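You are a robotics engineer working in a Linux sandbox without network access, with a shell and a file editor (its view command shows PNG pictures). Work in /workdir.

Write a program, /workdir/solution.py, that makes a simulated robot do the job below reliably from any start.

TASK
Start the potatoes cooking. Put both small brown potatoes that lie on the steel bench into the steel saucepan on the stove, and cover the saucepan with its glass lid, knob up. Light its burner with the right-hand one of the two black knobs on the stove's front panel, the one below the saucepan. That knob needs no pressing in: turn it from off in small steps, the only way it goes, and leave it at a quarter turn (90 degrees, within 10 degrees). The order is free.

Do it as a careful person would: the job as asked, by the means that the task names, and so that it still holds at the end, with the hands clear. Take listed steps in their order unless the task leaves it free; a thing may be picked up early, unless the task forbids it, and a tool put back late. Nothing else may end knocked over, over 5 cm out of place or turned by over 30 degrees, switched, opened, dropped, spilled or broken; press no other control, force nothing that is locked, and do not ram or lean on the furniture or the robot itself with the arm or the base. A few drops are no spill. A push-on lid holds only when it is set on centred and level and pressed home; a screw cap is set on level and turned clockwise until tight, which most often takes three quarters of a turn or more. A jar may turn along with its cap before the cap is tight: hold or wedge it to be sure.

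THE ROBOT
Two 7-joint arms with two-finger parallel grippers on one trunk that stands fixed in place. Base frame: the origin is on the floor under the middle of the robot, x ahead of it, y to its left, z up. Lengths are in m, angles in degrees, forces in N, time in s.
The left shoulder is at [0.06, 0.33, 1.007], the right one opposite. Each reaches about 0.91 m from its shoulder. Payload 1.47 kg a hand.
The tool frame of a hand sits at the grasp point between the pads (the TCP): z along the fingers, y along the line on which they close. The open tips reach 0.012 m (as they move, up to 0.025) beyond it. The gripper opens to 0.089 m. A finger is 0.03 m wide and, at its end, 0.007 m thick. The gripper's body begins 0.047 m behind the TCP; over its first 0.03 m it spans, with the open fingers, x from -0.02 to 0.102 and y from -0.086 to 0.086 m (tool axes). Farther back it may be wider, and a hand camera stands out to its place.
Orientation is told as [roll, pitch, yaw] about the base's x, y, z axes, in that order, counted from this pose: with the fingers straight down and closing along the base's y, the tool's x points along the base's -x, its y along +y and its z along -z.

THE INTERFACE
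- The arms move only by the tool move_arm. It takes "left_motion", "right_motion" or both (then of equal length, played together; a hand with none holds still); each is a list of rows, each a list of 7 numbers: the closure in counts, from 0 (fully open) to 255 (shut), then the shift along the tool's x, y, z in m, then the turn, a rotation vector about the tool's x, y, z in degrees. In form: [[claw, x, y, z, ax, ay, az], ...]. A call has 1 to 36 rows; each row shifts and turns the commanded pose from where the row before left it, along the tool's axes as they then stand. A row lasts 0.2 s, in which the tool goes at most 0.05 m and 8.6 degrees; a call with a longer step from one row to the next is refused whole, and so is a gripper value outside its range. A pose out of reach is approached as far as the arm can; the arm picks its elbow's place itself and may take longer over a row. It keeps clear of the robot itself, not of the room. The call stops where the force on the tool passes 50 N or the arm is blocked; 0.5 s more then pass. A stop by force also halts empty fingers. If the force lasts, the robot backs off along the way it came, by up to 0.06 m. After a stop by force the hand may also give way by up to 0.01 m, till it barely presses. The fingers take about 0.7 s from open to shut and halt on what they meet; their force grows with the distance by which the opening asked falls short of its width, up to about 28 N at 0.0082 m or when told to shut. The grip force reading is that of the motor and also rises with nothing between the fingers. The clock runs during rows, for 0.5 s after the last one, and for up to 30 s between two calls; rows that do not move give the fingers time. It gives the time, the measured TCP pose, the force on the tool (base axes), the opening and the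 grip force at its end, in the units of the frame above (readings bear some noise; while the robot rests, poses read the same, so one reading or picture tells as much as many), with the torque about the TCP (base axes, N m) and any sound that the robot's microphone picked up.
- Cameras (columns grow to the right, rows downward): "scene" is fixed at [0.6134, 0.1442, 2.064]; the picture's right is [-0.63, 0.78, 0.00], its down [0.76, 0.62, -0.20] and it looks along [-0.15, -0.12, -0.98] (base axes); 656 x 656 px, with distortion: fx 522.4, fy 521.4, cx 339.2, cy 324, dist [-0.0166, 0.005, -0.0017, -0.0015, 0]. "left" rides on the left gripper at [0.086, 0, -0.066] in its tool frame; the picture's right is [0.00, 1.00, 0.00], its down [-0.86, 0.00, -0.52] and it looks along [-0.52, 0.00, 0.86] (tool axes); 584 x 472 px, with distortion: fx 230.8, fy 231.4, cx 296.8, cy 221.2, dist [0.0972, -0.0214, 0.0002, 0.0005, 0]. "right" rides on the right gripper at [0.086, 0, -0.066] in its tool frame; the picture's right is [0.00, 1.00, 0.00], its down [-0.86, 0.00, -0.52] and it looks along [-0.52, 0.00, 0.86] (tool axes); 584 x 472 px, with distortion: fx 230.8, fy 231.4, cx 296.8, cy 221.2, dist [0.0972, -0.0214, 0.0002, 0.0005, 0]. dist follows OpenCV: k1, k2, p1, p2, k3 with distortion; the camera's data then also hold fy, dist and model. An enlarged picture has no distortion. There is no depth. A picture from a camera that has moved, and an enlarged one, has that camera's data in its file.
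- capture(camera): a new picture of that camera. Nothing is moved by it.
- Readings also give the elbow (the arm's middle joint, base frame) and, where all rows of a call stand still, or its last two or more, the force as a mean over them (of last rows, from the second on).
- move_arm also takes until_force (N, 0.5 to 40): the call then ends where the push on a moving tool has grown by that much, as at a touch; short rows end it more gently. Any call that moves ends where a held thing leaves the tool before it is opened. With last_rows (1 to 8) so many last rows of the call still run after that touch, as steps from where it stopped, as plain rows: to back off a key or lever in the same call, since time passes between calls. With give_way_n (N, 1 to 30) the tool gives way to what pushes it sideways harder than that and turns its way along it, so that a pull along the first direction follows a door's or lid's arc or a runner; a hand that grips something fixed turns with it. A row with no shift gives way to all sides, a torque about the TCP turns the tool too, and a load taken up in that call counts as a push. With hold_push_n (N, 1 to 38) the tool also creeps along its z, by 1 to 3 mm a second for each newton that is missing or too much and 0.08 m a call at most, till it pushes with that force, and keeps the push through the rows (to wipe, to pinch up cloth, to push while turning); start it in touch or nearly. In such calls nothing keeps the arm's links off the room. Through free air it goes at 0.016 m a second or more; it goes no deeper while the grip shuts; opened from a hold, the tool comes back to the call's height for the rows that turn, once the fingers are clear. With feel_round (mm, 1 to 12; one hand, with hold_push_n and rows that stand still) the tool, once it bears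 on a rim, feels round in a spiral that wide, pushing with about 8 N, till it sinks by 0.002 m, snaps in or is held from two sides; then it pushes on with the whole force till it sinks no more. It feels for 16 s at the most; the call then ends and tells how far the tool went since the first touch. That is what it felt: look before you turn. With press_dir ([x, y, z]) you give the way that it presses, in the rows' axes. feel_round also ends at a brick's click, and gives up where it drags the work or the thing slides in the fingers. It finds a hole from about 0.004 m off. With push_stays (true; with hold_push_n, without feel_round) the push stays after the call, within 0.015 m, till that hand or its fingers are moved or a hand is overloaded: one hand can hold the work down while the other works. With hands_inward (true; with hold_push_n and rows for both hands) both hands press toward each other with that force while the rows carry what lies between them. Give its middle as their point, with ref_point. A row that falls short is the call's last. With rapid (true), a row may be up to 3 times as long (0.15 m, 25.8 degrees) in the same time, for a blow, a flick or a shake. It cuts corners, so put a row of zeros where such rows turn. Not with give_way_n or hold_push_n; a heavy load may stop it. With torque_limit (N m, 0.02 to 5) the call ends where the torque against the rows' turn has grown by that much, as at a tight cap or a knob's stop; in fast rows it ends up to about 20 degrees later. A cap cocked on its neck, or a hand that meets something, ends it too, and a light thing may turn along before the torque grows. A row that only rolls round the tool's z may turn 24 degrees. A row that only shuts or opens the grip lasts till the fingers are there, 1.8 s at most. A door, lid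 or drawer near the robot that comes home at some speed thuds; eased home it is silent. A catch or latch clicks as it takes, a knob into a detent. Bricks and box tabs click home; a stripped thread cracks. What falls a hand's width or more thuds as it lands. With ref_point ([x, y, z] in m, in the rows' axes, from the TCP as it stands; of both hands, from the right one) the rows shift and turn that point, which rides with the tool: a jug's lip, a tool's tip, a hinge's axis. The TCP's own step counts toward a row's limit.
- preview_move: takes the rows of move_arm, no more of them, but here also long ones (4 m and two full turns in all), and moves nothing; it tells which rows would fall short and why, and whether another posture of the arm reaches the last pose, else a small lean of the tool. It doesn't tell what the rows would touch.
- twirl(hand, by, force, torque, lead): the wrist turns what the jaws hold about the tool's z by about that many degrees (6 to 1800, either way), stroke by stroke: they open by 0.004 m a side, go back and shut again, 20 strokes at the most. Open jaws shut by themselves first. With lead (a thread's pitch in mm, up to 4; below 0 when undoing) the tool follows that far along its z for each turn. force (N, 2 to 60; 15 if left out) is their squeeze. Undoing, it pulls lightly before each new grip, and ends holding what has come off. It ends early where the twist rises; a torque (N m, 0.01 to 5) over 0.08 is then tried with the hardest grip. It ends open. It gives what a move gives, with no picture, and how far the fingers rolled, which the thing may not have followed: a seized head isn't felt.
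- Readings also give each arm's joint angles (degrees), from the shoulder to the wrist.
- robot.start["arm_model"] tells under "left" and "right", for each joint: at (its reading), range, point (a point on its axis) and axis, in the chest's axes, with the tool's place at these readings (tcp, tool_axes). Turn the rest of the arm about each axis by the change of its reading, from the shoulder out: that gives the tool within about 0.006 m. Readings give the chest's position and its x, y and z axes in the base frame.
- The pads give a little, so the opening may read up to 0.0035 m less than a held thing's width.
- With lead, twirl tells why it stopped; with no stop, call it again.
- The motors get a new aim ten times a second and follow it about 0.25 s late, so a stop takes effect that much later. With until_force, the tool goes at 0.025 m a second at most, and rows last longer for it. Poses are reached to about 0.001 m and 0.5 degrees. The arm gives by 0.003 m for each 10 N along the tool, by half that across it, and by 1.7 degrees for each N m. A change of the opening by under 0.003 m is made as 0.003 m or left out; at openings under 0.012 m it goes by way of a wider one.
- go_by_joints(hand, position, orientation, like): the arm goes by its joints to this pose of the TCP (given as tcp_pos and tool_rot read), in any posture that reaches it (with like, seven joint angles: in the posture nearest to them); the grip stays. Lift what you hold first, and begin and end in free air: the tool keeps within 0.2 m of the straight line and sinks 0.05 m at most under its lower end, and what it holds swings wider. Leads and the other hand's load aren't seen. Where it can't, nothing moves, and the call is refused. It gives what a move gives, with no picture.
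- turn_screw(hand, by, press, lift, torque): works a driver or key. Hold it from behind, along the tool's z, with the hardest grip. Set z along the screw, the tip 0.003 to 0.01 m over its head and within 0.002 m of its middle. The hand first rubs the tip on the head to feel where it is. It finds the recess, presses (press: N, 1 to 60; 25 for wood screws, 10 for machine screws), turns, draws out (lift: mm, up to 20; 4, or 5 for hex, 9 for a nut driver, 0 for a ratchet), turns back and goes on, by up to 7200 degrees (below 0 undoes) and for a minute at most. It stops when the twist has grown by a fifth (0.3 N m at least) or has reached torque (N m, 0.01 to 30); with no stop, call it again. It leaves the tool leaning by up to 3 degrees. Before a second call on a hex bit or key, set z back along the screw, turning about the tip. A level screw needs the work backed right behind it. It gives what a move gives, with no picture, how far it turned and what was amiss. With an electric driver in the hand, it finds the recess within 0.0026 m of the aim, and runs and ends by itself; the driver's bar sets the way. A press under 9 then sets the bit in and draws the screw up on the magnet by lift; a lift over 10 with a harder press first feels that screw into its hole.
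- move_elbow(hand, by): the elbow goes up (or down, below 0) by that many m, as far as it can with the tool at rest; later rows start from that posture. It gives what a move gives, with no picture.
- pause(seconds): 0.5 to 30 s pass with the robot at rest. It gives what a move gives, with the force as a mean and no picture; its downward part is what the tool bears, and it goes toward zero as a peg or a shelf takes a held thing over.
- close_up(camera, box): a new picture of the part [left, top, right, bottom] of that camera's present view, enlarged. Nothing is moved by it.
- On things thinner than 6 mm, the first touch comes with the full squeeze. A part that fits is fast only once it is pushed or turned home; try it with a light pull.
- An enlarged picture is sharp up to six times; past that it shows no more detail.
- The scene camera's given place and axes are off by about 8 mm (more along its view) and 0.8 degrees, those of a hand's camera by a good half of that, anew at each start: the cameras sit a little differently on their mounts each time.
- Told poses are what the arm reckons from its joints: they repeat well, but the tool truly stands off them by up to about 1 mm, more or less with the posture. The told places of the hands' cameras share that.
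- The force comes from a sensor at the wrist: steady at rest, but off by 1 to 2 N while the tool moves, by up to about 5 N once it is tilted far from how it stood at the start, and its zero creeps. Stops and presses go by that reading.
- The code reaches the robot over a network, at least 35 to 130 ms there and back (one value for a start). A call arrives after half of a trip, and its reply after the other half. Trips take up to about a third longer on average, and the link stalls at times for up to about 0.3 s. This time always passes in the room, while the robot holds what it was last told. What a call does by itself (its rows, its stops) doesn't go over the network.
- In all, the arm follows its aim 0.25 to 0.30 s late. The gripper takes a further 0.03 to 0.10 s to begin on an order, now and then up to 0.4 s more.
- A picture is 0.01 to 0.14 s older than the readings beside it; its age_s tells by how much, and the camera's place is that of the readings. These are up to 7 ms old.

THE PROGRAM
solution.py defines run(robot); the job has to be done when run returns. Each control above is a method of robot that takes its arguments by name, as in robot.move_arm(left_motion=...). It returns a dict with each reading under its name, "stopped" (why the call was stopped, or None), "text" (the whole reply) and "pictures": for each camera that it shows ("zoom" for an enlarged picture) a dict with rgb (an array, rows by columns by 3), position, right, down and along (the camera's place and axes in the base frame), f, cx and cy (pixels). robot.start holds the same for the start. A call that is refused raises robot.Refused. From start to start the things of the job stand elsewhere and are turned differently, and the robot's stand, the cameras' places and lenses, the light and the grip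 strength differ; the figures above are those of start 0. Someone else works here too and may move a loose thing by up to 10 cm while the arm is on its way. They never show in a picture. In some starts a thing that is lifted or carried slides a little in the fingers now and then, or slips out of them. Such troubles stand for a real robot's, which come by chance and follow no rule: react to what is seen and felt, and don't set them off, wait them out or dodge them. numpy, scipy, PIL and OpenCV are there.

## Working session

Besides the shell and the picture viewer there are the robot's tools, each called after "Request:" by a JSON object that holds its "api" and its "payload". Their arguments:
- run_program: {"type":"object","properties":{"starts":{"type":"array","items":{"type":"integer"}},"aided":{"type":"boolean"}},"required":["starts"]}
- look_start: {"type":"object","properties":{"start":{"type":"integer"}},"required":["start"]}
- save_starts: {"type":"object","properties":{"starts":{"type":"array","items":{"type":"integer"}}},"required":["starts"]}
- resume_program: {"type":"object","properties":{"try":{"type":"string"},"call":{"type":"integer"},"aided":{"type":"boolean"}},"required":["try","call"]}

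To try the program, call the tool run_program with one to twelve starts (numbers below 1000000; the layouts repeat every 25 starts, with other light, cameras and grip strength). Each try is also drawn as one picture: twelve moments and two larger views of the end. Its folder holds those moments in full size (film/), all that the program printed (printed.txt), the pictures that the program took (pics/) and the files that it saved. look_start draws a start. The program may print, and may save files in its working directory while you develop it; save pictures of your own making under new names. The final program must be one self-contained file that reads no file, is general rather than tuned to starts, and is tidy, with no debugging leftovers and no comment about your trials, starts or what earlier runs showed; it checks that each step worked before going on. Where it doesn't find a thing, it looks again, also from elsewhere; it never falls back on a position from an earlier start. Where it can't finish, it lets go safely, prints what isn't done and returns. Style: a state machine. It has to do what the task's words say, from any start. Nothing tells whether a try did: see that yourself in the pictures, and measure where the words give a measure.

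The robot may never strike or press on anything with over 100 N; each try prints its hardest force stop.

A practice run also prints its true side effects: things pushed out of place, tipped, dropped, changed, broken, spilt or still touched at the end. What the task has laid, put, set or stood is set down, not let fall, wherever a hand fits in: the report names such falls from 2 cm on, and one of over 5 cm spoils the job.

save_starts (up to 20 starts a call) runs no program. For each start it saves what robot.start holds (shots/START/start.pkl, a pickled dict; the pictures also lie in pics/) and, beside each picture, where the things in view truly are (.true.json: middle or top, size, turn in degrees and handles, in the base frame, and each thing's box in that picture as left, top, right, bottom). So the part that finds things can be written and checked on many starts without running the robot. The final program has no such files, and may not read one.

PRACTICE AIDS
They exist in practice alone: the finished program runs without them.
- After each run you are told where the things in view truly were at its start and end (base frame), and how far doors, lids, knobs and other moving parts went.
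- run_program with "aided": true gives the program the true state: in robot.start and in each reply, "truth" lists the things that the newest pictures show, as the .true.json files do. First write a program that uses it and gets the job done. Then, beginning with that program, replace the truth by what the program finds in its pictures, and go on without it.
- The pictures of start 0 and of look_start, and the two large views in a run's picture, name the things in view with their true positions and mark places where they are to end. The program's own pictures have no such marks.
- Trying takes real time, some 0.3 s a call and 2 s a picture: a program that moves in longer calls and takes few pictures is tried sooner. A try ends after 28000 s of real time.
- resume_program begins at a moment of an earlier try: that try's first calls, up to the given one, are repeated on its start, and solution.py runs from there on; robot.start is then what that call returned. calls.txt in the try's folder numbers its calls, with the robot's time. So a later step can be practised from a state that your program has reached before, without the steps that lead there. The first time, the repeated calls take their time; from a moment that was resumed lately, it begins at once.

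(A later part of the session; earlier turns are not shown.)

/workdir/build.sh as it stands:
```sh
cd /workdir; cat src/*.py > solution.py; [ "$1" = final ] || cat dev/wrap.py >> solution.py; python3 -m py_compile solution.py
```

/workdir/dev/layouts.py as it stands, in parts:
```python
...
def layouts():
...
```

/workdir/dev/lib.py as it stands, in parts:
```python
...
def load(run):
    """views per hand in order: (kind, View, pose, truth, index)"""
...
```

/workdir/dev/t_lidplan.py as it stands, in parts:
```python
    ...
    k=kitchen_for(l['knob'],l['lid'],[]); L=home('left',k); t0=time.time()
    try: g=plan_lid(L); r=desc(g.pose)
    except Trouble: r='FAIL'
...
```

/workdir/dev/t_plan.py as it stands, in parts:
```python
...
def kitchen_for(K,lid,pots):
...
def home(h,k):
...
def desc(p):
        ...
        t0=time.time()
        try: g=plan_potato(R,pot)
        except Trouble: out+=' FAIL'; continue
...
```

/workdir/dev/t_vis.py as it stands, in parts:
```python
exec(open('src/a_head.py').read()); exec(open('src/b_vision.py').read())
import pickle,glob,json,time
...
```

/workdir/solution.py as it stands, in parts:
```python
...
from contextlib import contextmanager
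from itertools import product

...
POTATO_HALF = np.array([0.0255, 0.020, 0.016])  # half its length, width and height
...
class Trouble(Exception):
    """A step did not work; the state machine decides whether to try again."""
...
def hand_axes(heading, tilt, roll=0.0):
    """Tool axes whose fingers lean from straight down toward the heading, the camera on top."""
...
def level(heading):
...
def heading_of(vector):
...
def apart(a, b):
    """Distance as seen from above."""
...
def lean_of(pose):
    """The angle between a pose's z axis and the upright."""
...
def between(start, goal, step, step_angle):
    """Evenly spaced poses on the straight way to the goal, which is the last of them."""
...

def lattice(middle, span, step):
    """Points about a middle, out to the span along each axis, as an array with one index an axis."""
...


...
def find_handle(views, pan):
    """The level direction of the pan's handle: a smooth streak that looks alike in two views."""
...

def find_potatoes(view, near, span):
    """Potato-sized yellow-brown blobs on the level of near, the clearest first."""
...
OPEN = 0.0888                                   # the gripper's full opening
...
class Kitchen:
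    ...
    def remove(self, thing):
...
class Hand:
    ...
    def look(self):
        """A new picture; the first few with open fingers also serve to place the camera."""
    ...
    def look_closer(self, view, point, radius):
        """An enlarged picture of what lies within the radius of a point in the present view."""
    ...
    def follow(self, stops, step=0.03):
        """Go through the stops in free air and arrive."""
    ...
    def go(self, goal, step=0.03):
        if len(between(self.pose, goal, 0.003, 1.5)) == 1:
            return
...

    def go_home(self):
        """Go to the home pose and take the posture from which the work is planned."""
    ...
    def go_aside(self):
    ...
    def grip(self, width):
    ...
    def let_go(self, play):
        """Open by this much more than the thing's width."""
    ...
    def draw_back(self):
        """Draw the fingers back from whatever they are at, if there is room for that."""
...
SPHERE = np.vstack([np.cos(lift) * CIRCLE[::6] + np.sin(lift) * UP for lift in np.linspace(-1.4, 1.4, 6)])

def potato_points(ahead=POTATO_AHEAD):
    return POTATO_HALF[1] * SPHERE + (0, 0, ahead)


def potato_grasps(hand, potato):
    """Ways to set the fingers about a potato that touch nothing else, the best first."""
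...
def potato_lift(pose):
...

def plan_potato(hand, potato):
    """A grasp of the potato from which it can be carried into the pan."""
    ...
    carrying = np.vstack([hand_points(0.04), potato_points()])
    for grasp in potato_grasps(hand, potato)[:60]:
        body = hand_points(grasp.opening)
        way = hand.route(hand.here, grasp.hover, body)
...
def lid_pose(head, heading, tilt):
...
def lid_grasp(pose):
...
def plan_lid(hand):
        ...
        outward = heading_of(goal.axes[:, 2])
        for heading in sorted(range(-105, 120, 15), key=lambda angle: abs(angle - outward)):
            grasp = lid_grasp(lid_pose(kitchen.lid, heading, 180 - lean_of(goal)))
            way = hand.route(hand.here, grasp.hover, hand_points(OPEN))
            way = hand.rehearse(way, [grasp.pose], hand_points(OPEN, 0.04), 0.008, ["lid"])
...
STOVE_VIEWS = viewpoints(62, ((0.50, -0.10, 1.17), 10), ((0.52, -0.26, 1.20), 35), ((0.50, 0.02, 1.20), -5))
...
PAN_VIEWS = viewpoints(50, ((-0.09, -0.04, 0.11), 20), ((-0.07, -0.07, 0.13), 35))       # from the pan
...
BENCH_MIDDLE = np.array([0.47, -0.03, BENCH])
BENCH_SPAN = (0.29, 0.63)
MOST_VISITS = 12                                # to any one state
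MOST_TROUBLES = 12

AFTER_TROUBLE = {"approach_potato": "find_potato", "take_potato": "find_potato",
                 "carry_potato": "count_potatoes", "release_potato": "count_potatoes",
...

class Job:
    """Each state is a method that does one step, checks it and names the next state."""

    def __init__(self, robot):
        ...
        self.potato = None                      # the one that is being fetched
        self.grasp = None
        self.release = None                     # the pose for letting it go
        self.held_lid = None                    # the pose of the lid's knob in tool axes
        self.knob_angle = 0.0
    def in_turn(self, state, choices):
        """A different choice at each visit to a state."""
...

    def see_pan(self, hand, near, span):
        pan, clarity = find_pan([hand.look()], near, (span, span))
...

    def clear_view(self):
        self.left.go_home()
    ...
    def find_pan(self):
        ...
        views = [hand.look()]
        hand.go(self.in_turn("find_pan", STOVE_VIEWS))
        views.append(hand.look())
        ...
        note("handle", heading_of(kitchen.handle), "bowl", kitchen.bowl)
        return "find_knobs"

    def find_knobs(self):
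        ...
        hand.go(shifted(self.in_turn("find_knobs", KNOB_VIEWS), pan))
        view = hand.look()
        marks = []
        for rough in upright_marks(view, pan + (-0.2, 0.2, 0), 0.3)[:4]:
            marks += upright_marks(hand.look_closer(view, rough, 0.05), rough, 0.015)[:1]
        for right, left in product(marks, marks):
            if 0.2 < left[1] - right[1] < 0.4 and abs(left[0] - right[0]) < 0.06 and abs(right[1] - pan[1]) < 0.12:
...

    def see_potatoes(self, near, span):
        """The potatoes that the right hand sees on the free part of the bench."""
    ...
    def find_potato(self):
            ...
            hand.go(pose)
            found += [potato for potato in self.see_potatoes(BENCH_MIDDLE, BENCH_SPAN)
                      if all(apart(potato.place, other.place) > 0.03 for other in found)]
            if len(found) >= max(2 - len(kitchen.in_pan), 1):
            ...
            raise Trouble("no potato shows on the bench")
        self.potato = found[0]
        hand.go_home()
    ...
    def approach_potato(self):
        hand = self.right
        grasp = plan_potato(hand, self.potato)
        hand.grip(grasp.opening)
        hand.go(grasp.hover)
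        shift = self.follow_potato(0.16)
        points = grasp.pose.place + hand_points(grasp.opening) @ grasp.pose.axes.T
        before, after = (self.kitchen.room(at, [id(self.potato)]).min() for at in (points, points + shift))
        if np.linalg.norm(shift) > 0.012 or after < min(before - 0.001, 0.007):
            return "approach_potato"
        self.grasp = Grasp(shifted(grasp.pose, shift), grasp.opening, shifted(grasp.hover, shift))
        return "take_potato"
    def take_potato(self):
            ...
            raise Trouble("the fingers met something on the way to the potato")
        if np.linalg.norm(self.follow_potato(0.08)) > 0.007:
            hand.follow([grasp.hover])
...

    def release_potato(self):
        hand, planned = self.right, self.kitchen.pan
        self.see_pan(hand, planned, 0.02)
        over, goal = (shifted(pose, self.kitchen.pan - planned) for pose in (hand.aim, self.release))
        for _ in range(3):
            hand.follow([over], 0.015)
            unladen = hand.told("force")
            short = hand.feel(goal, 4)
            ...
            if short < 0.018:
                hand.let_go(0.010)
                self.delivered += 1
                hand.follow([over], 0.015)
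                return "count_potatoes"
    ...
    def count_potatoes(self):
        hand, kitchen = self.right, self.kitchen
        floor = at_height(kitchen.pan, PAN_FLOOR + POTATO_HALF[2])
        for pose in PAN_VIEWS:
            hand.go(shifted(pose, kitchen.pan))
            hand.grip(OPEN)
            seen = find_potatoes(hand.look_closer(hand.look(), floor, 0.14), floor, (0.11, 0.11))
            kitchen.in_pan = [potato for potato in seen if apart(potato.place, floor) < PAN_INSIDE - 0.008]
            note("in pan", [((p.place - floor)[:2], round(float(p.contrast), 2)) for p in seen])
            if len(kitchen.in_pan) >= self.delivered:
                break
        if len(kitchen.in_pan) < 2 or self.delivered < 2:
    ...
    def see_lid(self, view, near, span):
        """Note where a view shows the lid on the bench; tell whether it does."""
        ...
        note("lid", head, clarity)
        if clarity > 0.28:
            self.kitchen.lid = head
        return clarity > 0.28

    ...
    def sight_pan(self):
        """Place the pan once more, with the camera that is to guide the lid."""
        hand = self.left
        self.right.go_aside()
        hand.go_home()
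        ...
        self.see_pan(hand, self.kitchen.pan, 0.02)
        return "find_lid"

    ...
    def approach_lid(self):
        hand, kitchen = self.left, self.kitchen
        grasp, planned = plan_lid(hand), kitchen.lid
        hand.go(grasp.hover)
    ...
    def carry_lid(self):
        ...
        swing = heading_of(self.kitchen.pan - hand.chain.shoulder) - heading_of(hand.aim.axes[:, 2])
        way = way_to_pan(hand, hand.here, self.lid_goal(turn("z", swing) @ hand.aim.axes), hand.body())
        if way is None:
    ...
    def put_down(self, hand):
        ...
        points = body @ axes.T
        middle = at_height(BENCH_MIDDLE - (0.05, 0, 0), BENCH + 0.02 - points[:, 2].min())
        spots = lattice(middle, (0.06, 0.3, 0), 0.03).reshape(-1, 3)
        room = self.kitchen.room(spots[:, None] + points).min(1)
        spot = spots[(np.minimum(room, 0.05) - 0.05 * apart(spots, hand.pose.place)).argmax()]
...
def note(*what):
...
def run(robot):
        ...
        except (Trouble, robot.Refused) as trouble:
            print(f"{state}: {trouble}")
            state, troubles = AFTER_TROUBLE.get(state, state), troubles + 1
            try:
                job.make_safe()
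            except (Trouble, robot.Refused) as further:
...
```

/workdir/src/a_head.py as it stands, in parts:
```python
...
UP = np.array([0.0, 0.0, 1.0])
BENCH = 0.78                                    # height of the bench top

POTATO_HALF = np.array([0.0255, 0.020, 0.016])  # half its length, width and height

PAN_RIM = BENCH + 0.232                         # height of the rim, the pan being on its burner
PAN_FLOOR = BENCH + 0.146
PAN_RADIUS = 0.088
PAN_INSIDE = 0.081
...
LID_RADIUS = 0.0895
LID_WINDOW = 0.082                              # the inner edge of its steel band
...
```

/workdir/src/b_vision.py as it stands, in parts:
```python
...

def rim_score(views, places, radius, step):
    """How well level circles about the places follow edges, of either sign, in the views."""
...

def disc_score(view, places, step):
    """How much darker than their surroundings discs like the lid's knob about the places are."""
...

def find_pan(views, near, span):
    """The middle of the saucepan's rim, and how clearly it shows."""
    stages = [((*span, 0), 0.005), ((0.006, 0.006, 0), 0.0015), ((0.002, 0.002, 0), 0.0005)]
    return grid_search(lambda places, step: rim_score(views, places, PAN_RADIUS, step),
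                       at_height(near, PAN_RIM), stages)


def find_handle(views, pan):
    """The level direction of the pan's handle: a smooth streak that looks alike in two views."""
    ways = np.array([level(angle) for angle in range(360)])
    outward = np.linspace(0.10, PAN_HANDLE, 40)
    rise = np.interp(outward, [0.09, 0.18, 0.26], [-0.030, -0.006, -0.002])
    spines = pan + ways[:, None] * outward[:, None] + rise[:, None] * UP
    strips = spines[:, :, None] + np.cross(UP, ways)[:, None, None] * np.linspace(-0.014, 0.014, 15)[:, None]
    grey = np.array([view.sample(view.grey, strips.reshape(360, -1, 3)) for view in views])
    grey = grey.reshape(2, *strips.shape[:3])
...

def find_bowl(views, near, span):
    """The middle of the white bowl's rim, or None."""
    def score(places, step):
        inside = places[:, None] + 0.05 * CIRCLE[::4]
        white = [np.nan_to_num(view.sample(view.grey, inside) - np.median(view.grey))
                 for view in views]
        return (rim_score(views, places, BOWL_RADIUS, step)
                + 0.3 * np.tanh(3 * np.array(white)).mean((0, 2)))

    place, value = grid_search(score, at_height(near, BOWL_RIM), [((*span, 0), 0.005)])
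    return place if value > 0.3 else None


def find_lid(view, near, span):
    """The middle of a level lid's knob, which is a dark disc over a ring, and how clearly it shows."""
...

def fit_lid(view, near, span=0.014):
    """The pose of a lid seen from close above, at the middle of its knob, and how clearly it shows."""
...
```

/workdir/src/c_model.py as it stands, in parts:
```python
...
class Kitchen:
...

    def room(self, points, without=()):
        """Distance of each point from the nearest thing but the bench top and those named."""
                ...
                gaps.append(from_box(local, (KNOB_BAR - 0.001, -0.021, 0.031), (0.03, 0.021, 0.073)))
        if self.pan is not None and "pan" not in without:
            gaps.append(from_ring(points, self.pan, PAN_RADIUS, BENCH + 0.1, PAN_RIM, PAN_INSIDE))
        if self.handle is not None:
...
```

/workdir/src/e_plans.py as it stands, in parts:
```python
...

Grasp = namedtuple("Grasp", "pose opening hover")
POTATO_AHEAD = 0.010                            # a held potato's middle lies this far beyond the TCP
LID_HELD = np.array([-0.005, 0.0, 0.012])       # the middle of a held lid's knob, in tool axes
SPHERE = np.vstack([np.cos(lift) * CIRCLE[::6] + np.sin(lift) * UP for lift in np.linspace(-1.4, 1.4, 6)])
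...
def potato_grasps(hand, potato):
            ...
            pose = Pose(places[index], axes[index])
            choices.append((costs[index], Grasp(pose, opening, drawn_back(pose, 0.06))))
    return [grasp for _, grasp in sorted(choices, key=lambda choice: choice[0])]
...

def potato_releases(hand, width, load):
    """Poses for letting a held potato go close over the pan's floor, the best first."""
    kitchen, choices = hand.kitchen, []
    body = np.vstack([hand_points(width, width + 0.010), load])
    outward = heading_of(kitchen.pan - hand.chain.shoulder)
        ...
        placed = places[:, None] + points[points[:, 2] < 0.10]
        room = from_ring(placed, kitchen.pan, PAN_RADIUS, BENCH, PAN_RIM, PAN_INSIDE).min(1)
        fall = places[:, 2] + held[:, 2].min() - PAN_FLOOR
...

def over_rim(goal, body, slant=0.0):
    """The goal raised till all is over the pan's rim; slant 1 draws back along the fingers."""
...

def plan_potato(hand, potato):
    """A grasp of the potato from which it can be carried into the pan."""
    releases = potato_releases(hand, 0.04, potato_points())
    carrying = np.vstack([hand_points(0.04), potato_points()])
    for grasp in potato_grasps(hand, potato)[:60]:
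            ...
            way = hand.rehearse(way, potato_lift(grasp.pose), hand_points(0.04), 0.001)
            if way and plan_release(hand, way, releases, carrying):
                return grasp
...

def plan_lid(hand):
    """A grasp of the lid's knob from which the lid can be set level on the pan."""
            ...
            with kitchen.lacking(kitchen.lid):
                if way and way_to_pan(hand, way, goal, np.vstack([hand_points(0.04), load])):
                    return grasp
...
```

```bash
cd /workdir; python3 - <<'EOF'
import re
def sub(f,a,b):
    s=open(f).read(); assert s.count(a)==1,(f,a,s.count(a)); open(f,'w').write(s.replace(a,b))
def cut(f,a,b,new):
    s=open(f).read(); i=s.index(a); j=s.index(b,i); open(f,'w').write(s[:i]+new+s[j:])
V='src/b_vision.py'
cut(V,'def rim_score','def disc_score','''def rim_score(view, places, radius, step):
    """How well level circles about the places follow edges, of either sign, in the view."""
    gap = max(0.7 * step, 0.0008)
    points = places[:, None] + radius * CIRCLE
    across = np.tanh(4 * abs(view.brighter(points, gap * CIRCLE)))
    along = np.tanh(4 * abs(view.brighter(points, gap * np.cross(UP, CIRCLE))))
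    return (across - along).mean(1)


''')
cut(V,'def find_pan','def find_handle','''def find_pan(views, near, span):
    """Roughly where all the views show the saucepan's rim."""
    def score(places, step):
        return np.min([rim_score(view, places, PAN_RADIUS, step) for view in views], 0)

    return grid_search(score, at_height(near, PAN_RIM), [((*span, 0), 0.005)])[0]


def fit_pan(view, near):
    """The middle of the saucepan's rim, seen from close by, and how clearly it shows."""
    stages = [((0.025, 0.025, 0), 0.001), ((0.001, 0.001, 0), 0.0005)]
    return grid_search(lambda places, step: rim_score(view, places, PAN_RADIUS, step), near, stages)


''')
cut(V,'def find_bowl','def fit_lid','''def find_bowl(view, near, span):
    """The middle of the white bowl's rim, or None."""
    def score(places, step):
        white = view.sample(view.grey, places[:, None] + 0.05 * CIRCLE[::4]) - np.median(view.grey)
        return rim_score(view, places, BOWL_RADIUS, step) + 0.3 * np.tanh(3 * np.nan_to_num(white)).mean(1)

    place, value = grid_search(score, at_height(near, BOWL_RIM), [((*span, 0), 0.005)])
    return place if value > 0.3 else None


def find_lid(view, near, span):
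    """The middle of a level lid's knob, a dark disc over a steel band, and how clearly it shows."""
    def score(places, step):
        band = places - (LID_HEAD - LID_BAND) * UP
        edges = sum(rim_score(view, band, radius, step) for radius in (LID_RADIUS, LID_WINDOW))
        return edges + 0.5 * disc_score(view, places, step)

    return grid_search(score, near, [((*span, 0), 0.005), ((0.006, 0.006, 0), 0.0015)])


''')
# keep the bowl on several views
cut(V,'def find_bowl','def find_lid','''def find_bowl(views, near, span):
    """The middle of the white bowl's rim, or None."""
    def evidence(view, places, step):
        white = view.sample(view.grey, places[:, None] + 0.05 * CIRCLE[::4]) - np.median(view.grey)
        return rim_score(view, places, BOWL_RADIUS, step) + 0.3 * np.tanh(3 * np.nan_to_num(white)).mean(1)

    place, value = grid_search(lambda *search: np.mean([evidence(view, *search) for view in views], 0),
                               at_height(near, BOWL_RIM), [((*span, 0), 0.005)])
    return place if value > 0.3 else None


''')
P='src/e_plans.py'
sub(P,'Grasp = namedtuple("Grasp", "pose opening hover")','Grasp = namedtuple("Grasp", "pose opening hover shallow", defaults=[False])')
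sub(P,'Grasp(pose, opening, drawn_back(pose, 0.06))))','Grasp(pose, opening, drawn_back(pose, 0.06), ahead > POTATO_AHEAD)))')
sub(P,'def potato_releases(','''def potato_slide(hand, potato):
    """The level shift that takes a potato, held where it lies, farthest from other things."""
    kitchen = hand.kitchen
    shifts = np.vstack([reach * CIRCLE[::3] for reach in (0.04, 0.07)])
    shifts = shifts[kitchen.from_edge(potato.place + shifts) > 0.04]
    points = hand.pose.place + hand.body() @ hand.pose.axes.T
    on_the_way = [kitchen.room(points + share * shifts[:, None]).min(1) for share in np.linspace(0.15, 1, 7)]
    merit = 5 * np.minimum(on_the_way, 0.005).min(0) + np.minimum(kitchen.room(potato.place + shifts), 0.07)
    return shifts[merit.argmax()]


def potato_releases(''')
sub(P,'body = np.vstack([hand_points(width, width + 0.010), load])','body = np.vstack([hand_points(width, width + RELEASE_PLAY), load])')
sub(P,'LID_HELD = ','RELEASE_PLAY = 0.010                            # by so much the fingers open inside the pan\nLID_HELD = ')
sub(P,'room = from_ring(placed, kitchen.pan, PAN_RADIUS, BENCH, PAN_RIM, PAN_INSIDE).min(1)','room = kitchen.from_pan(placed).min(1)')
cut(P,'def over_rim','def plan_potato','''def over_rim(goal, body):
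    """The goal raised till all is over the pan's rim."""
    return raised(goal, PAN_RIM + 0.015 - (goal.place + body @ goal.axes.T)[:, 2].min())


def pan_entry(hand, goal, body):
    """The pose over the rim with the roomiest straight way to a goal in the pan, and that room."""
    tops = lattice(over_rim(goal, body).place, (0.07, 0.07, 0), 0.007).reshape(-1, 3)
    tops = tops[wrist_stretch(hand.chain.shoulder, tops, goal.axes) < WRIST_REACH]
    points = body @ goal.axes.T
    points = goal.place + points[points[:, 2] < 0.10]
    rooms = np.minimum([hand.kitchen.from_pan(points + share * (tops - goal.place)[:, None]).min(1)
                        for share in np.linspace(0, 1, 12)], 0.015)
    best = (rooms.min(0) + rooms.mean(0)).argmax()
    return Pose(tops[best], goal.axes), rooms[:, best].min()


def way_to_pan(hand, way, over, body):
    """The way continued low to the stove's front, up there, and on to a pose over the pan."""
    knob, points = hand.kitchen.knob, body @ over.axes.T
    beyond = ((over.place + points - knob.place) @ knob.axes[:, 0])[points[:, 2] < 0.06].max()
    front = shifted(over, -(beyond + 0.02) * knob.axes[:, 0])
    foot = Pose(at_height(front.place, BENCH + 0.04 - points[:, 2].min()), over.axes)
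    return hand.rehearse(hand.route(way, foot, body), [front, over], body, 0.010)


def pan_entries(hand, width, load):
    """Pairs of a pose over the rim and one for letting a potato go, those with room enough first."""
    body = np.vstack([hand_points(width, width + RELEASE_PLAY), load])
    entries = [(*pan_entry(hand, goal, body), goal) for goal in potato_releases(hand, width, load)[:8]]
    entries.sort(key=lambda entry: -min(entry[1], 0.004))
    return [(over, goal) for over, room, goal in entries if room > 0.001]


def plan_release(hand, way, entries, body):
    """The way continued to over the pan and the pose for letting the potato go; else None."""
    for over, goal in entries:
        onward = way_to_pan(hand, way, over, body)
        if hand.rehearse(onward, [goal], hand_points(0.04), 0.0):
            return onward, goal
    return None


''')
sub(P,'    releases = potato_releases(hand, 0.04, potato_points())\n','    entries = pan_entries(hand, 0.04, potato_points())\n')
sub(P,'if way and plan_release(hand, way, releases, carrying):','if way and (grasp.shallow or plan_release(hand, way, entries, carrying)):')
sub(P,'''def plan_lid(hand):''','''def way_to_seat(hand, way, goal, body):
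    """The way continued till the lid is over its seat at the goal, or None."""
    way = way_to_pan(hand, way, over_rim(goal, body), body)
    return way if hand.rehearse(way, [goal], hand_points(0.04), 0.001) else None


def plan_lid(hand):''')
sub(P,'if way and way_to_pan(hand, way, goal, np.vstack','if way and way_to_seat(hand, way, goal, np.vstack')
M='src/c_model.py'
sub(M,'    def room(self, points, without=()):','''    def from_edge(self, points):
        """How far in from the bench's front edge the points lie."""
        return (points - self.knob.place) @ self.knob.axes[:, 0] + BENCH_DEPTH

    def from_pan(self, points):
        return from_ring(points, self.pan, PAN_RADIUS, BENCH + 0.1, PAN_RIM, PAN_INSIDE)

    def room(self, points, without=()):''')
sub(M,'gaps.append(from_ring(points, self.pan, PAN_RADIUS, BENCH + 0.1, PAN_RIM, PAN_INSIDE))','gaps.append(self.from_pan(points))')
sub(M,'if self.pan is not None and "pan" not in without:','if self.pan is not None:')
sub('src/a_head.py','''# height of the bench top
''','''# height of the bench top
BENCH_DEPTH = 0.29                              # from its front edge to the stove's knobs
''')
EOF
cat > dev/t_rel.py <<'EOF'
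exec(open('dev/t_plan.py').read().split("if __name__")[0])
seen=set()
for s,l in layouts().items():
    if tuple(l['knob']) in seen: continue
    seen.add(tuple(l['knob']))
    k=kitchen_for(l['knob'],l['lid'],l['pots']); R=home('right',k); t0=time.time()
    for load in(potato_points(),potato_points(0.016)):
        body=np.vstack([hand_points(0.04,0.05),load]); out=''
        for over,goal in pan_entries(R,0.04,load)[:3]:
            out+=f" | {desc(goal)} goal{k.from_pan(goal.place+body@goal.axes.T).min()*1000:.0f} way{pan_entry(R,goal,body)[1]*1000:.0f} fall{((goal.place+load@goal.axes.T)[:,2].min()-PAN_FLOOR)*1000:.0f}"
        print(s,l['knob'][:2],out,f'{time.time()-t0:.1f}s')
EOF
python3 dev/t_rel.py; python3 dev/t_plan.py
```

```text
0 [0.625 0.05 ]  | h91 t40 goal6 way6 fall13 | h71 t40 goal4 way4 fall13 | h73 t35 goal6 way6 fall15 2.0s
0 [0.625 0.05 ]  | h91 t40 goal6 way6 fall12 | h67 t40 goal4 way4 fall8 | h73 t35 goal7 way7 fall10 3.9s
1 [ 0.575 -0.05 ]  | h91 t20 goal12 way12 fall4 | h-35 t20 goal10 way10 fall8 | h90 t25 goal10 way10 fall7 3.6s
1 [ 0.575 -0.05 ]  | h91 t20 goal10 way10 fall0 | h-35 t20 goal10 way10 fall4 | h90 t25 goal12 way12 fall2 7.2s
2 [0.525 0.   ]  | h96 t20 goal12 way12 fall4 | h-30 t20 goal10 way10 fall8 | h95 t25 goal10 way10 fall7 4.2s
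2 [0.525 0.   ]  | h96 t20 goal10 way10 fall0 | h-30 t20 goal10 way10 fall4 | h95 t25 goal12 way12 fall2 8.2s
3 [0.575 0.   ]  | h95 t20 goal12 way10 fall4 | h-32 t20 goal10 way10 fall8 | h94 t25 goal10 way10 fall7 3.2s
3 [0.575 0.   ]  | h95 t20 goal10 way9 fall0 | h-32 t20 goal10 way8 fall4 | h94 t25 goal12 way12 fall2 6.4s
4 [ 0.625 -0.05 ]  | h88 t30 goal12 way11 fall9 | h86 t35 goal9 way9 fall11 | h62 t35 goal8 way8 fall12 2.5s
4 [ 0.625 -0.05 ]  | h-15 t25 goal11 way9 fall10 | h88 t30 goal10 way9 fall4 | h63 t30 goal10 way10 fall1 5.0s
5 [0.575 0.05 ]  | h-28 t20 goal10 way5 fall8 | h97 t25 goal10 way6 fall7 | h96 t30 goal12 way12 fall9 2.7s
5 [0.575 0.05 ]  | h97 t25 goal12 way7 fall2 | h-7 t25 goal11 way11 fall10 | h96 t30 goal10 way10 fall4 5.5s
6 [0.625 0.   ]  | h90 t35 goal9 way9 fall11 | h66 t35 goal8 way8 fall12 | h70 t35 goal5 way5 fall11 2.3s
6 [0.625 0.   ]  | h66 t35 goal9 way9 fall11 | h90 t35 goal9 way9 fall10 | h70 t35 goal6 way6 fall6 4.7s
7 [0.525 0.05 ]  | h100 t20 goal12 way12 fall4 | h-26 t20 goal10 way10 fall8 | h99 t25 goal10 way10 fall7 3.9s
7 [0.525 0.05 ]  | h100 t20 goal10 way10 fall0 | h-26 t20 goal10 way10 fall4 | h99 t25 goal12 way12 fall2 7.5s
 0 K[0.625 0.05 ] | h53 t15 tw0 o0.089 held[-1. -0. 14.] room149 4.0s | h-76 t15 tw0 o0.089 held[-1. -0. 14.] room139 3.3s
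 1 K[ 0.575 -0.05 ] | h44 t15 tw0 o0.089 held[-1. -0. 14.] room74 4.6s | h53 t15 tw0 o0.089 held[-1. -0. 14.] room83 4.9s
 2 K[0.525 0.   ] | h75 t15 tw0 o0.089 held[-1. -0. 14.] room166 4.8s | h-42 t0 tw0 o0.089 held[ 0.  0. 11.] room119 5.1s
 3 K[0.575 0.   ] | h38 t15 tw0 o0.089 held[-1.  0. 14.] room83 4.1s | h-56 t15 tw0 o0.089 held[-1.  0. 14.] room29 4.3s
 4 K[ 0.625 -0.05 ] | h-14 t30 tw20 o0.089 held[-1.  0. 18.] room5 3.5s | h7 t15 tw0 o0.089 held[-1.  0. 14.] room131 3.8s
 5 K[0.575 0.05 ] | h-48 t15 tw0 o0.089 held[-1.  0. 14.] room35 4.0s | h-41 t15 tw30 o0.089 held[-1. -0. 14.] room29 4.0s
 6 K[0.625 0.   ] | h17 t30 tw0 o0.089 held[-4.  0. 16.] room50 3.6s | h-25 t30 tw30 o0.089 held[-4.  0. 16.] room28 3.4s
 7 K[0.525 0.05 ] | h9 t15 tw0 o0.089 held[-1. -0. 14.] room72 4.7s | h41 t15 tw-10 o0.089 held[-1.  0. 14.] room26 4.6s
 8 K[0.575 0.   ] | h-83 t15 tw0 o0.089 held[-1.  0. 14.] room58 4.3s | h-35 t0 tw0 o0.089 held[ 0.  0. 11.] room98 4.3s
 9 K[0.525 0.   ] | h66 t0 tw0 o0.089 held[ 0.  0. 11.] room181 5.2s | h-2 t0 tw0 o0.089 held[ 0.  0. 11.] room112 5.1s
10 K[ 0.625 -0.05 ] | h61 t15 tw-0 o0.089 held[-1.  0. 14.] room97 3.9s | h-51 t15 tw0 o0.089 held[-1. -0. 14.] room27 3.9s
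11 K[ 0.575 -0.05 ] | h-58 t15 tw0 o0.089 held[-1. -0. 14.] room133 4.4s | h42 t15 tw0 o0.089 held[-1.  0. 14.] room83 4.3s
12 K[0.575 0.05 ] | h19 t15 tw0 o0.089 held[-1. -0. 14.] room83 3.6s | h0 t0 tw0 o0.089 held[ 0.  0. 11.] room147 4.1s
13 K[0.575 0.   ] | h65 t15 tw0 o0.089 held[-1.  0. 14.] room69 4.4s | h-50 t15 tw0 o0.089 held[-1.  0. 14.] room74 4.7s
14 K[0.525 0.05 ] | h98 t15 tw0 o0.089 held[-1. -0. 14.] room82 5.7s | h45 t15 tw-40 o0.089 held[-1. -0. 14.] room23 5.1s
```

```bash
cd /workdir; cat > dev/ed.py <<'EOF'
def sub(f,a,b):
    s=open(f).read(); assert s.count(a)==1,(f,a,s.count(a)); open(f,'w').write(s.replace(a,b))
def cut(f,a,b,new):
    s=open(f).read(); i=s.index(a); j=s.index(b,i); open(f,'w').write(s[:i]+new+s[j:])
A,V,M,H,P,J=['src/'+x+'.py' for x in('a_head','b_vision','c_model','d_hand','e_plans','f_job')]
EOF
python3 - <<'EOF'
exec(open('dev/ed.py').read())
sub(V,'def fit_pan(view, near):','def fit_pan(view, near, span):')
sub(V,'stages = [((0.025, 0.025, 0), 0.001)','stages = [((span, span, 0), 0.001)')
sub(A,'def lattice(','''def alike(a, b, shift, angle):
    """Whether two poses differ by less than this shift and this angle."""
    return len(between(a, b, shift, angle)) == 1


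def lattice(''')
sub(H,'if len(between(self.pose, goal, 0.003, 1.5)) == 1:','if alike(self.pose, goal, 0.003, 1.5):')
sub(P,'def plan_potato(hand, potato):','def plan_potato(hand, potato, failed):')
sub(P,'''    for grasp in potato_grasps(hand, potato)[:60]:
''','''    for grasp in untried(potato_grasps(hand, potato)[:300], failed)[:60]:
''')
sub(P,'def potato_points(ahead=POTATO_AHEAD):\n    return POTATO_HALF[1] * SPHERE + (0, 0, ahead)','''def untried(grasps, failed):
    """The grasps, with those like one that has failed put last."""
    return sorted(grasps, key=lambda grasp: sum(alike(grasp.pose, other.pose, 0.015, 18) for other in failed))


def potato_points(middle=(0, 0, POTATO_AHEAD)):
    return POTATO_HALF[1] * SPHERE + middle''')
sub(P,'def plan_lid(hand):','def plan_lid(hand, failed):')
sub(P,'''        for heading in sorted(range(-105, 120, 15), key=lambda angle: abs(angle - outward)):
            grasp = lid_grasp(lid_pose(kitchen.lid, heading, 180 - lean_of(goal)))
''','''        headings = sorted(range(-105, 120, 15), key=lambda heading: abs(heading - outward))
        grasps = [lid_grasp(lid_pose(kitchen.lid, heading, 180 - lean_of(goal))) for heading in headings]
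        for grasp in untried(grasps, failed):
''')
cut(J,'AFTER_TROUBLE = {','\n\nclass Job','''AFTER_TROUBLE = {"approach_potato": "find_potato", "take_potato": "find_potato", "free_potato": "find_potato",
                 "carry_potato": "count_potatoes", "release_potato": "count_potatoes",
                 "count_potatoes": "find_pan",
                 "find_lid": "check_lid", "approach_lid": "find_lid", "take_lid": "find_lid",
                 "carry_lid": "find_lid", "set_lid": "check_lid", "check_lid": "find_lid",
                 "retake_lid": "check_lid", "turn_knob": "check_knob"}
''')
sub(J,'MOST_VISITS = 12 ','MOST_VISITS = 20 ')
sub(J,'''        self.grasp = None
''','''        self.grasp = None
        self.failed = []                        # grasps that did not work
''')
cut(J,'    def see_pan','    def clear_view','''    def see_pan(self, view, near, span, needed):
        """Note where a view shows the pan; a place near the known one is averaged with it."""
        pan, clarity = fit_pan(view, near, span)
        note("pan", pan, clarity)
        if clarity < needed:
            raise Trouble("the saucepan does not show where it should")
        known = self.kitchen.pan
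        self.kitchen.pan = (pan + known) / 2 if known is not None and apart(pan, known) < 0.006 else pan

''')
cut(J,'        hand.go(self.in_turn("find_pan"','        return "find_knobs"','''        for pose in self.in_turn("find_pan", list(combinations(STOVE_VIEWS, 2))):
            hand.go(pose)
            views.append(hand.look())
        rough = find_pan(views[1:], (0.72, -0.05), (0.2, 0.3))
        hand.go(shifted(PAN_VIEWS[0], rough))
        self.see_pan(hand.look(), rough, 0.03, 0.33)
        kitchen.handle = find_handle(views[:2], kitchen.pan)
        kitchen.bowl = find_bowl(views, kitchen.pan + (-0.1, -0.3, 0), (0.2, 0.2))
        note("handle", heading_of(kitchen.handle), "bowl", kitchen.bowl)
''')
sub(A,'from itertools import product','from itertools import combinations, product')
cut(J,'    def see_potatoes','    def find_potato','''    def see_potatoes(self, view, near, span):
        """The potatoes that a view shows on the free part of the bench."""
        seen = find_potatoes(view, at_height(near, BENCH + POTATO_HALF[2]), span)
        loose = [id(potato) for potato in self.kitchen.potatoes] + ["lid", "knob"]
        note("seen", [(p.place[:2], round(p.heading), round(float(p.contrast), 2)) for p in seen])
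        return [potato for potato in seen if potato.contrast > 0.3 and self.kitchen.room(potato.place, loose) > 0]

    def follow_potato(self, span):
        """Look for the chosen potato again and note where it is; give how far off it was, or None."""
        old, kitchen = self.potato, self.kitchen
        others = [potato for potato in kitchen.potatoes if potato is not old]
        seen = [potato for potato in self.see_potatoes(self.right.look(), old.place, (span, span))
                if all(apart(potato.place, other.place) > 0.02 for other in others)]
        if not seen:
            return None
        self.potato = min(seen, key=lambda potato: apart(potato.place, old.place))
        kitchen.potatoes = others + [self.potato]
        return self.potato.place - old.place

''')
sub(J,'''            found += [potato for potato in self.see_potatoes(BENCH_MIDDLE, BENCH_SPAN)
''','''            view = hand.look()
            if pose is hand.home:
                self.see_lid(view, BENCH_MIDDLE, BENCH_SPAN)
            found += [potato for potato in self.see_potatoes(view, BENCH_MIDDLE, BENCH_SPAN)
''')
sub(J,'self.potato = found[0]','self.potato = max(found, key=lambda potato: min(kitchen.room(potato.place, [id(potato)]), 0.07))')
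sub(J,'plan_potato(hand, self.potato)','plan_potato(hand, self.potato, self.failed)')
sub(J,'''        shift = self.follow_potato(0.16)
''','''        shift = self.follow_potato(0.16)
        if shift is None:
            self.failed.append(grasp)
            raise Trouble("the potato does not show where it was")
''')
sub(J,'self.grasp = Grasp(shifted(grasp.pose, shift), grasp.opening, shifted(grasp.hover, shift))','self.grasp = grasp._replace(pose=shifted(grasp.pose, shift), hover=shifted(grasp.hover, shift))')
cut(J,'        if np.linalg.norm(self.follow_potato(0.08))','    def release_potato','''        shift = self.follow_potato(0.08)
        if shift is not None and np.linalg.norm(shift) > 0.007:
            hand.follow([grasp.hover])
            return "approach_potato"
        hand.grip(0)
        if not 0.025 < hand.width < 0.056:
            hand.grip(grasp.opening)
            raise Trouble("the fingers did not get the potato")
        hand.load = potato_points((self.potato.place - hand.pose.place) @ hand.pose.axes * (1, 0, 1))
        self.kitchen.remove(self.potato)
        if grasp.shallow:
            return "free_potato"
        hand.follow(potato_lift(hand.aim), 0.01)
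        return "carry_potato"

    def free_potato(self):
        """Slide a potato that only the finger tips could reach to where it can be gripped well."""
        hand = self.right
        shift = potato_slide(hand, self.potato)
        hand.follow([raised(hand.aim, 0.002), shifted(hand.aim, shift + 0.002 * UP)], 0.006)
        hand.let_go(0.025)
        hand.draw_back()
        return "find_potato"

    def carry_potato(self):
        hand = self.right
        plan = plan_release(hand, hand.here, pan_entries(hand, hand.width, hand.load), hand.body())
        if plan is None:
            raise Trouble("no way leads the potato into the pan")
        way, self.release = plan
        hand.follow(way.stops[1:])
        return "release_potato"

''')
sub(J,'self.see_pan(hand, planned, 0.02)','self.see_pan(hand.look(), planned, 0.004, 0.15)')
sub(J,'''                hand.let_go(0.010)
                self.delivered += 1
                hand.follow([over], 0.015)''','''                hand.let_go(RELEASE_PLAY)
                self.delivered += 1
                hand.follow([over], 0.008)''')
sub(J,'''        hand.follow([over], 0.015)
        raise Trouble("the hand does''','''        hand.follow([over], 0.008)
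        raise Trouble("the hand does''')
sub(J,'''            hand.follow([over], 0.015)
            unladen''','''            hand.follow([over], 0.008)
            unladen''')
cut(J,'        floor = at_height(kitchen.pan, PAN_FLOOR','            kitchen.in_pan =','''        for pose in PAN_VIEWS:
            hand.go(shifted(pose, kitchen.pan))
            hand.grip(OPEN)
            view = hand.look()
            self.see_pan(view, kitchen.pan, 0.03, 0.3)
            floor = at_height(kitchen.pan, PAN_FLOOR + POTATO_HALF[2])
            seen = find_potatoes(hand.look_closer(view, floor, 0.14), floor, (0.11, 0.11))
''')
sub(J,'''        if clarity > 0.28:
            self.kitchen.lid = head
        return clarity > 0.28''','''        if clarity > 0.58:
            self.kitchen.lid = head
        return clarity > 0.58''')
cut(J,'        hand = self.left\n        self.right.go_aside()','        return "find_lid"','''        hand, pan = self.left, self.kitchen.pan
        self.right.go_aside()
        hand.go_home()
        heading = heading_of(pan - hand.chain.shoulder) + self.in_turn("sight_pan", (0, 15, -15))
        hand.go(Pose(pan - 0.10 * level(heading) + 0.11 * UP, hand_axes(heading, 50)))
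        self.see_pan(hand.look(), pan, 0.03, 0.25)
''')
sub(J,'plan_lid(hand), kitchen.lid','plan_lid(hand, self.failed), kitchen.lid')
sub(J,'way = way_to_pan(hand, hand.here, self.lid_goal','way = way_to_seat(hand, hand.here, self.lid_goal')
cut(J,'        middle = at_height(BENCH_MIDDLE','        room = self.kitchen.room(spots','''        knob = self.kitchen.knob
        middle = at_height(knob.place - 0.15 * knob.axes[:, 0], BENCH + 0.02 - points[:, 2].min())
        spots = lattice(middle, (0.04, 0.34, 0), 0.02).reshape(-1, 3)
''')
sub(J,'''            print(f"{state}: {trouble}")
''','''            print(f"{state}: {trouble}")
            if state in ("take_potato", "take_lid"):
                job.failed.append(job.grasp)
''')
EOF
sed -i 's/plan_potato(R,pot)/plan_potato(R,pot,[])/' dev/t_plan.py; sed -i 's/plan_lid(L)/plan_lid(L,[])/' dev/t_lidplan.py; sh build.sh; python3 -m pyflakes solution.py 2>/dev/null | head; python3 dev/t_plan.py 4; python3 dev/t_lidplan.py 4 5
```

```text
 4 K[ 0.625 -0.05 ] | h-14 t30 tw20 o0.089 held[-1.  0. 18.] room5 4.0s | h7 t15 tw0 o0.089 held[-1.  0. 14.] room131 4.0s
4 K [ 0.625 -0.05 ] lid-K [-0.134  0.289] h30 t54 2.5s
5 K [0.575 0.05 ] lid-K [-0.085  0.115] h-30 t30 0.3s
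```

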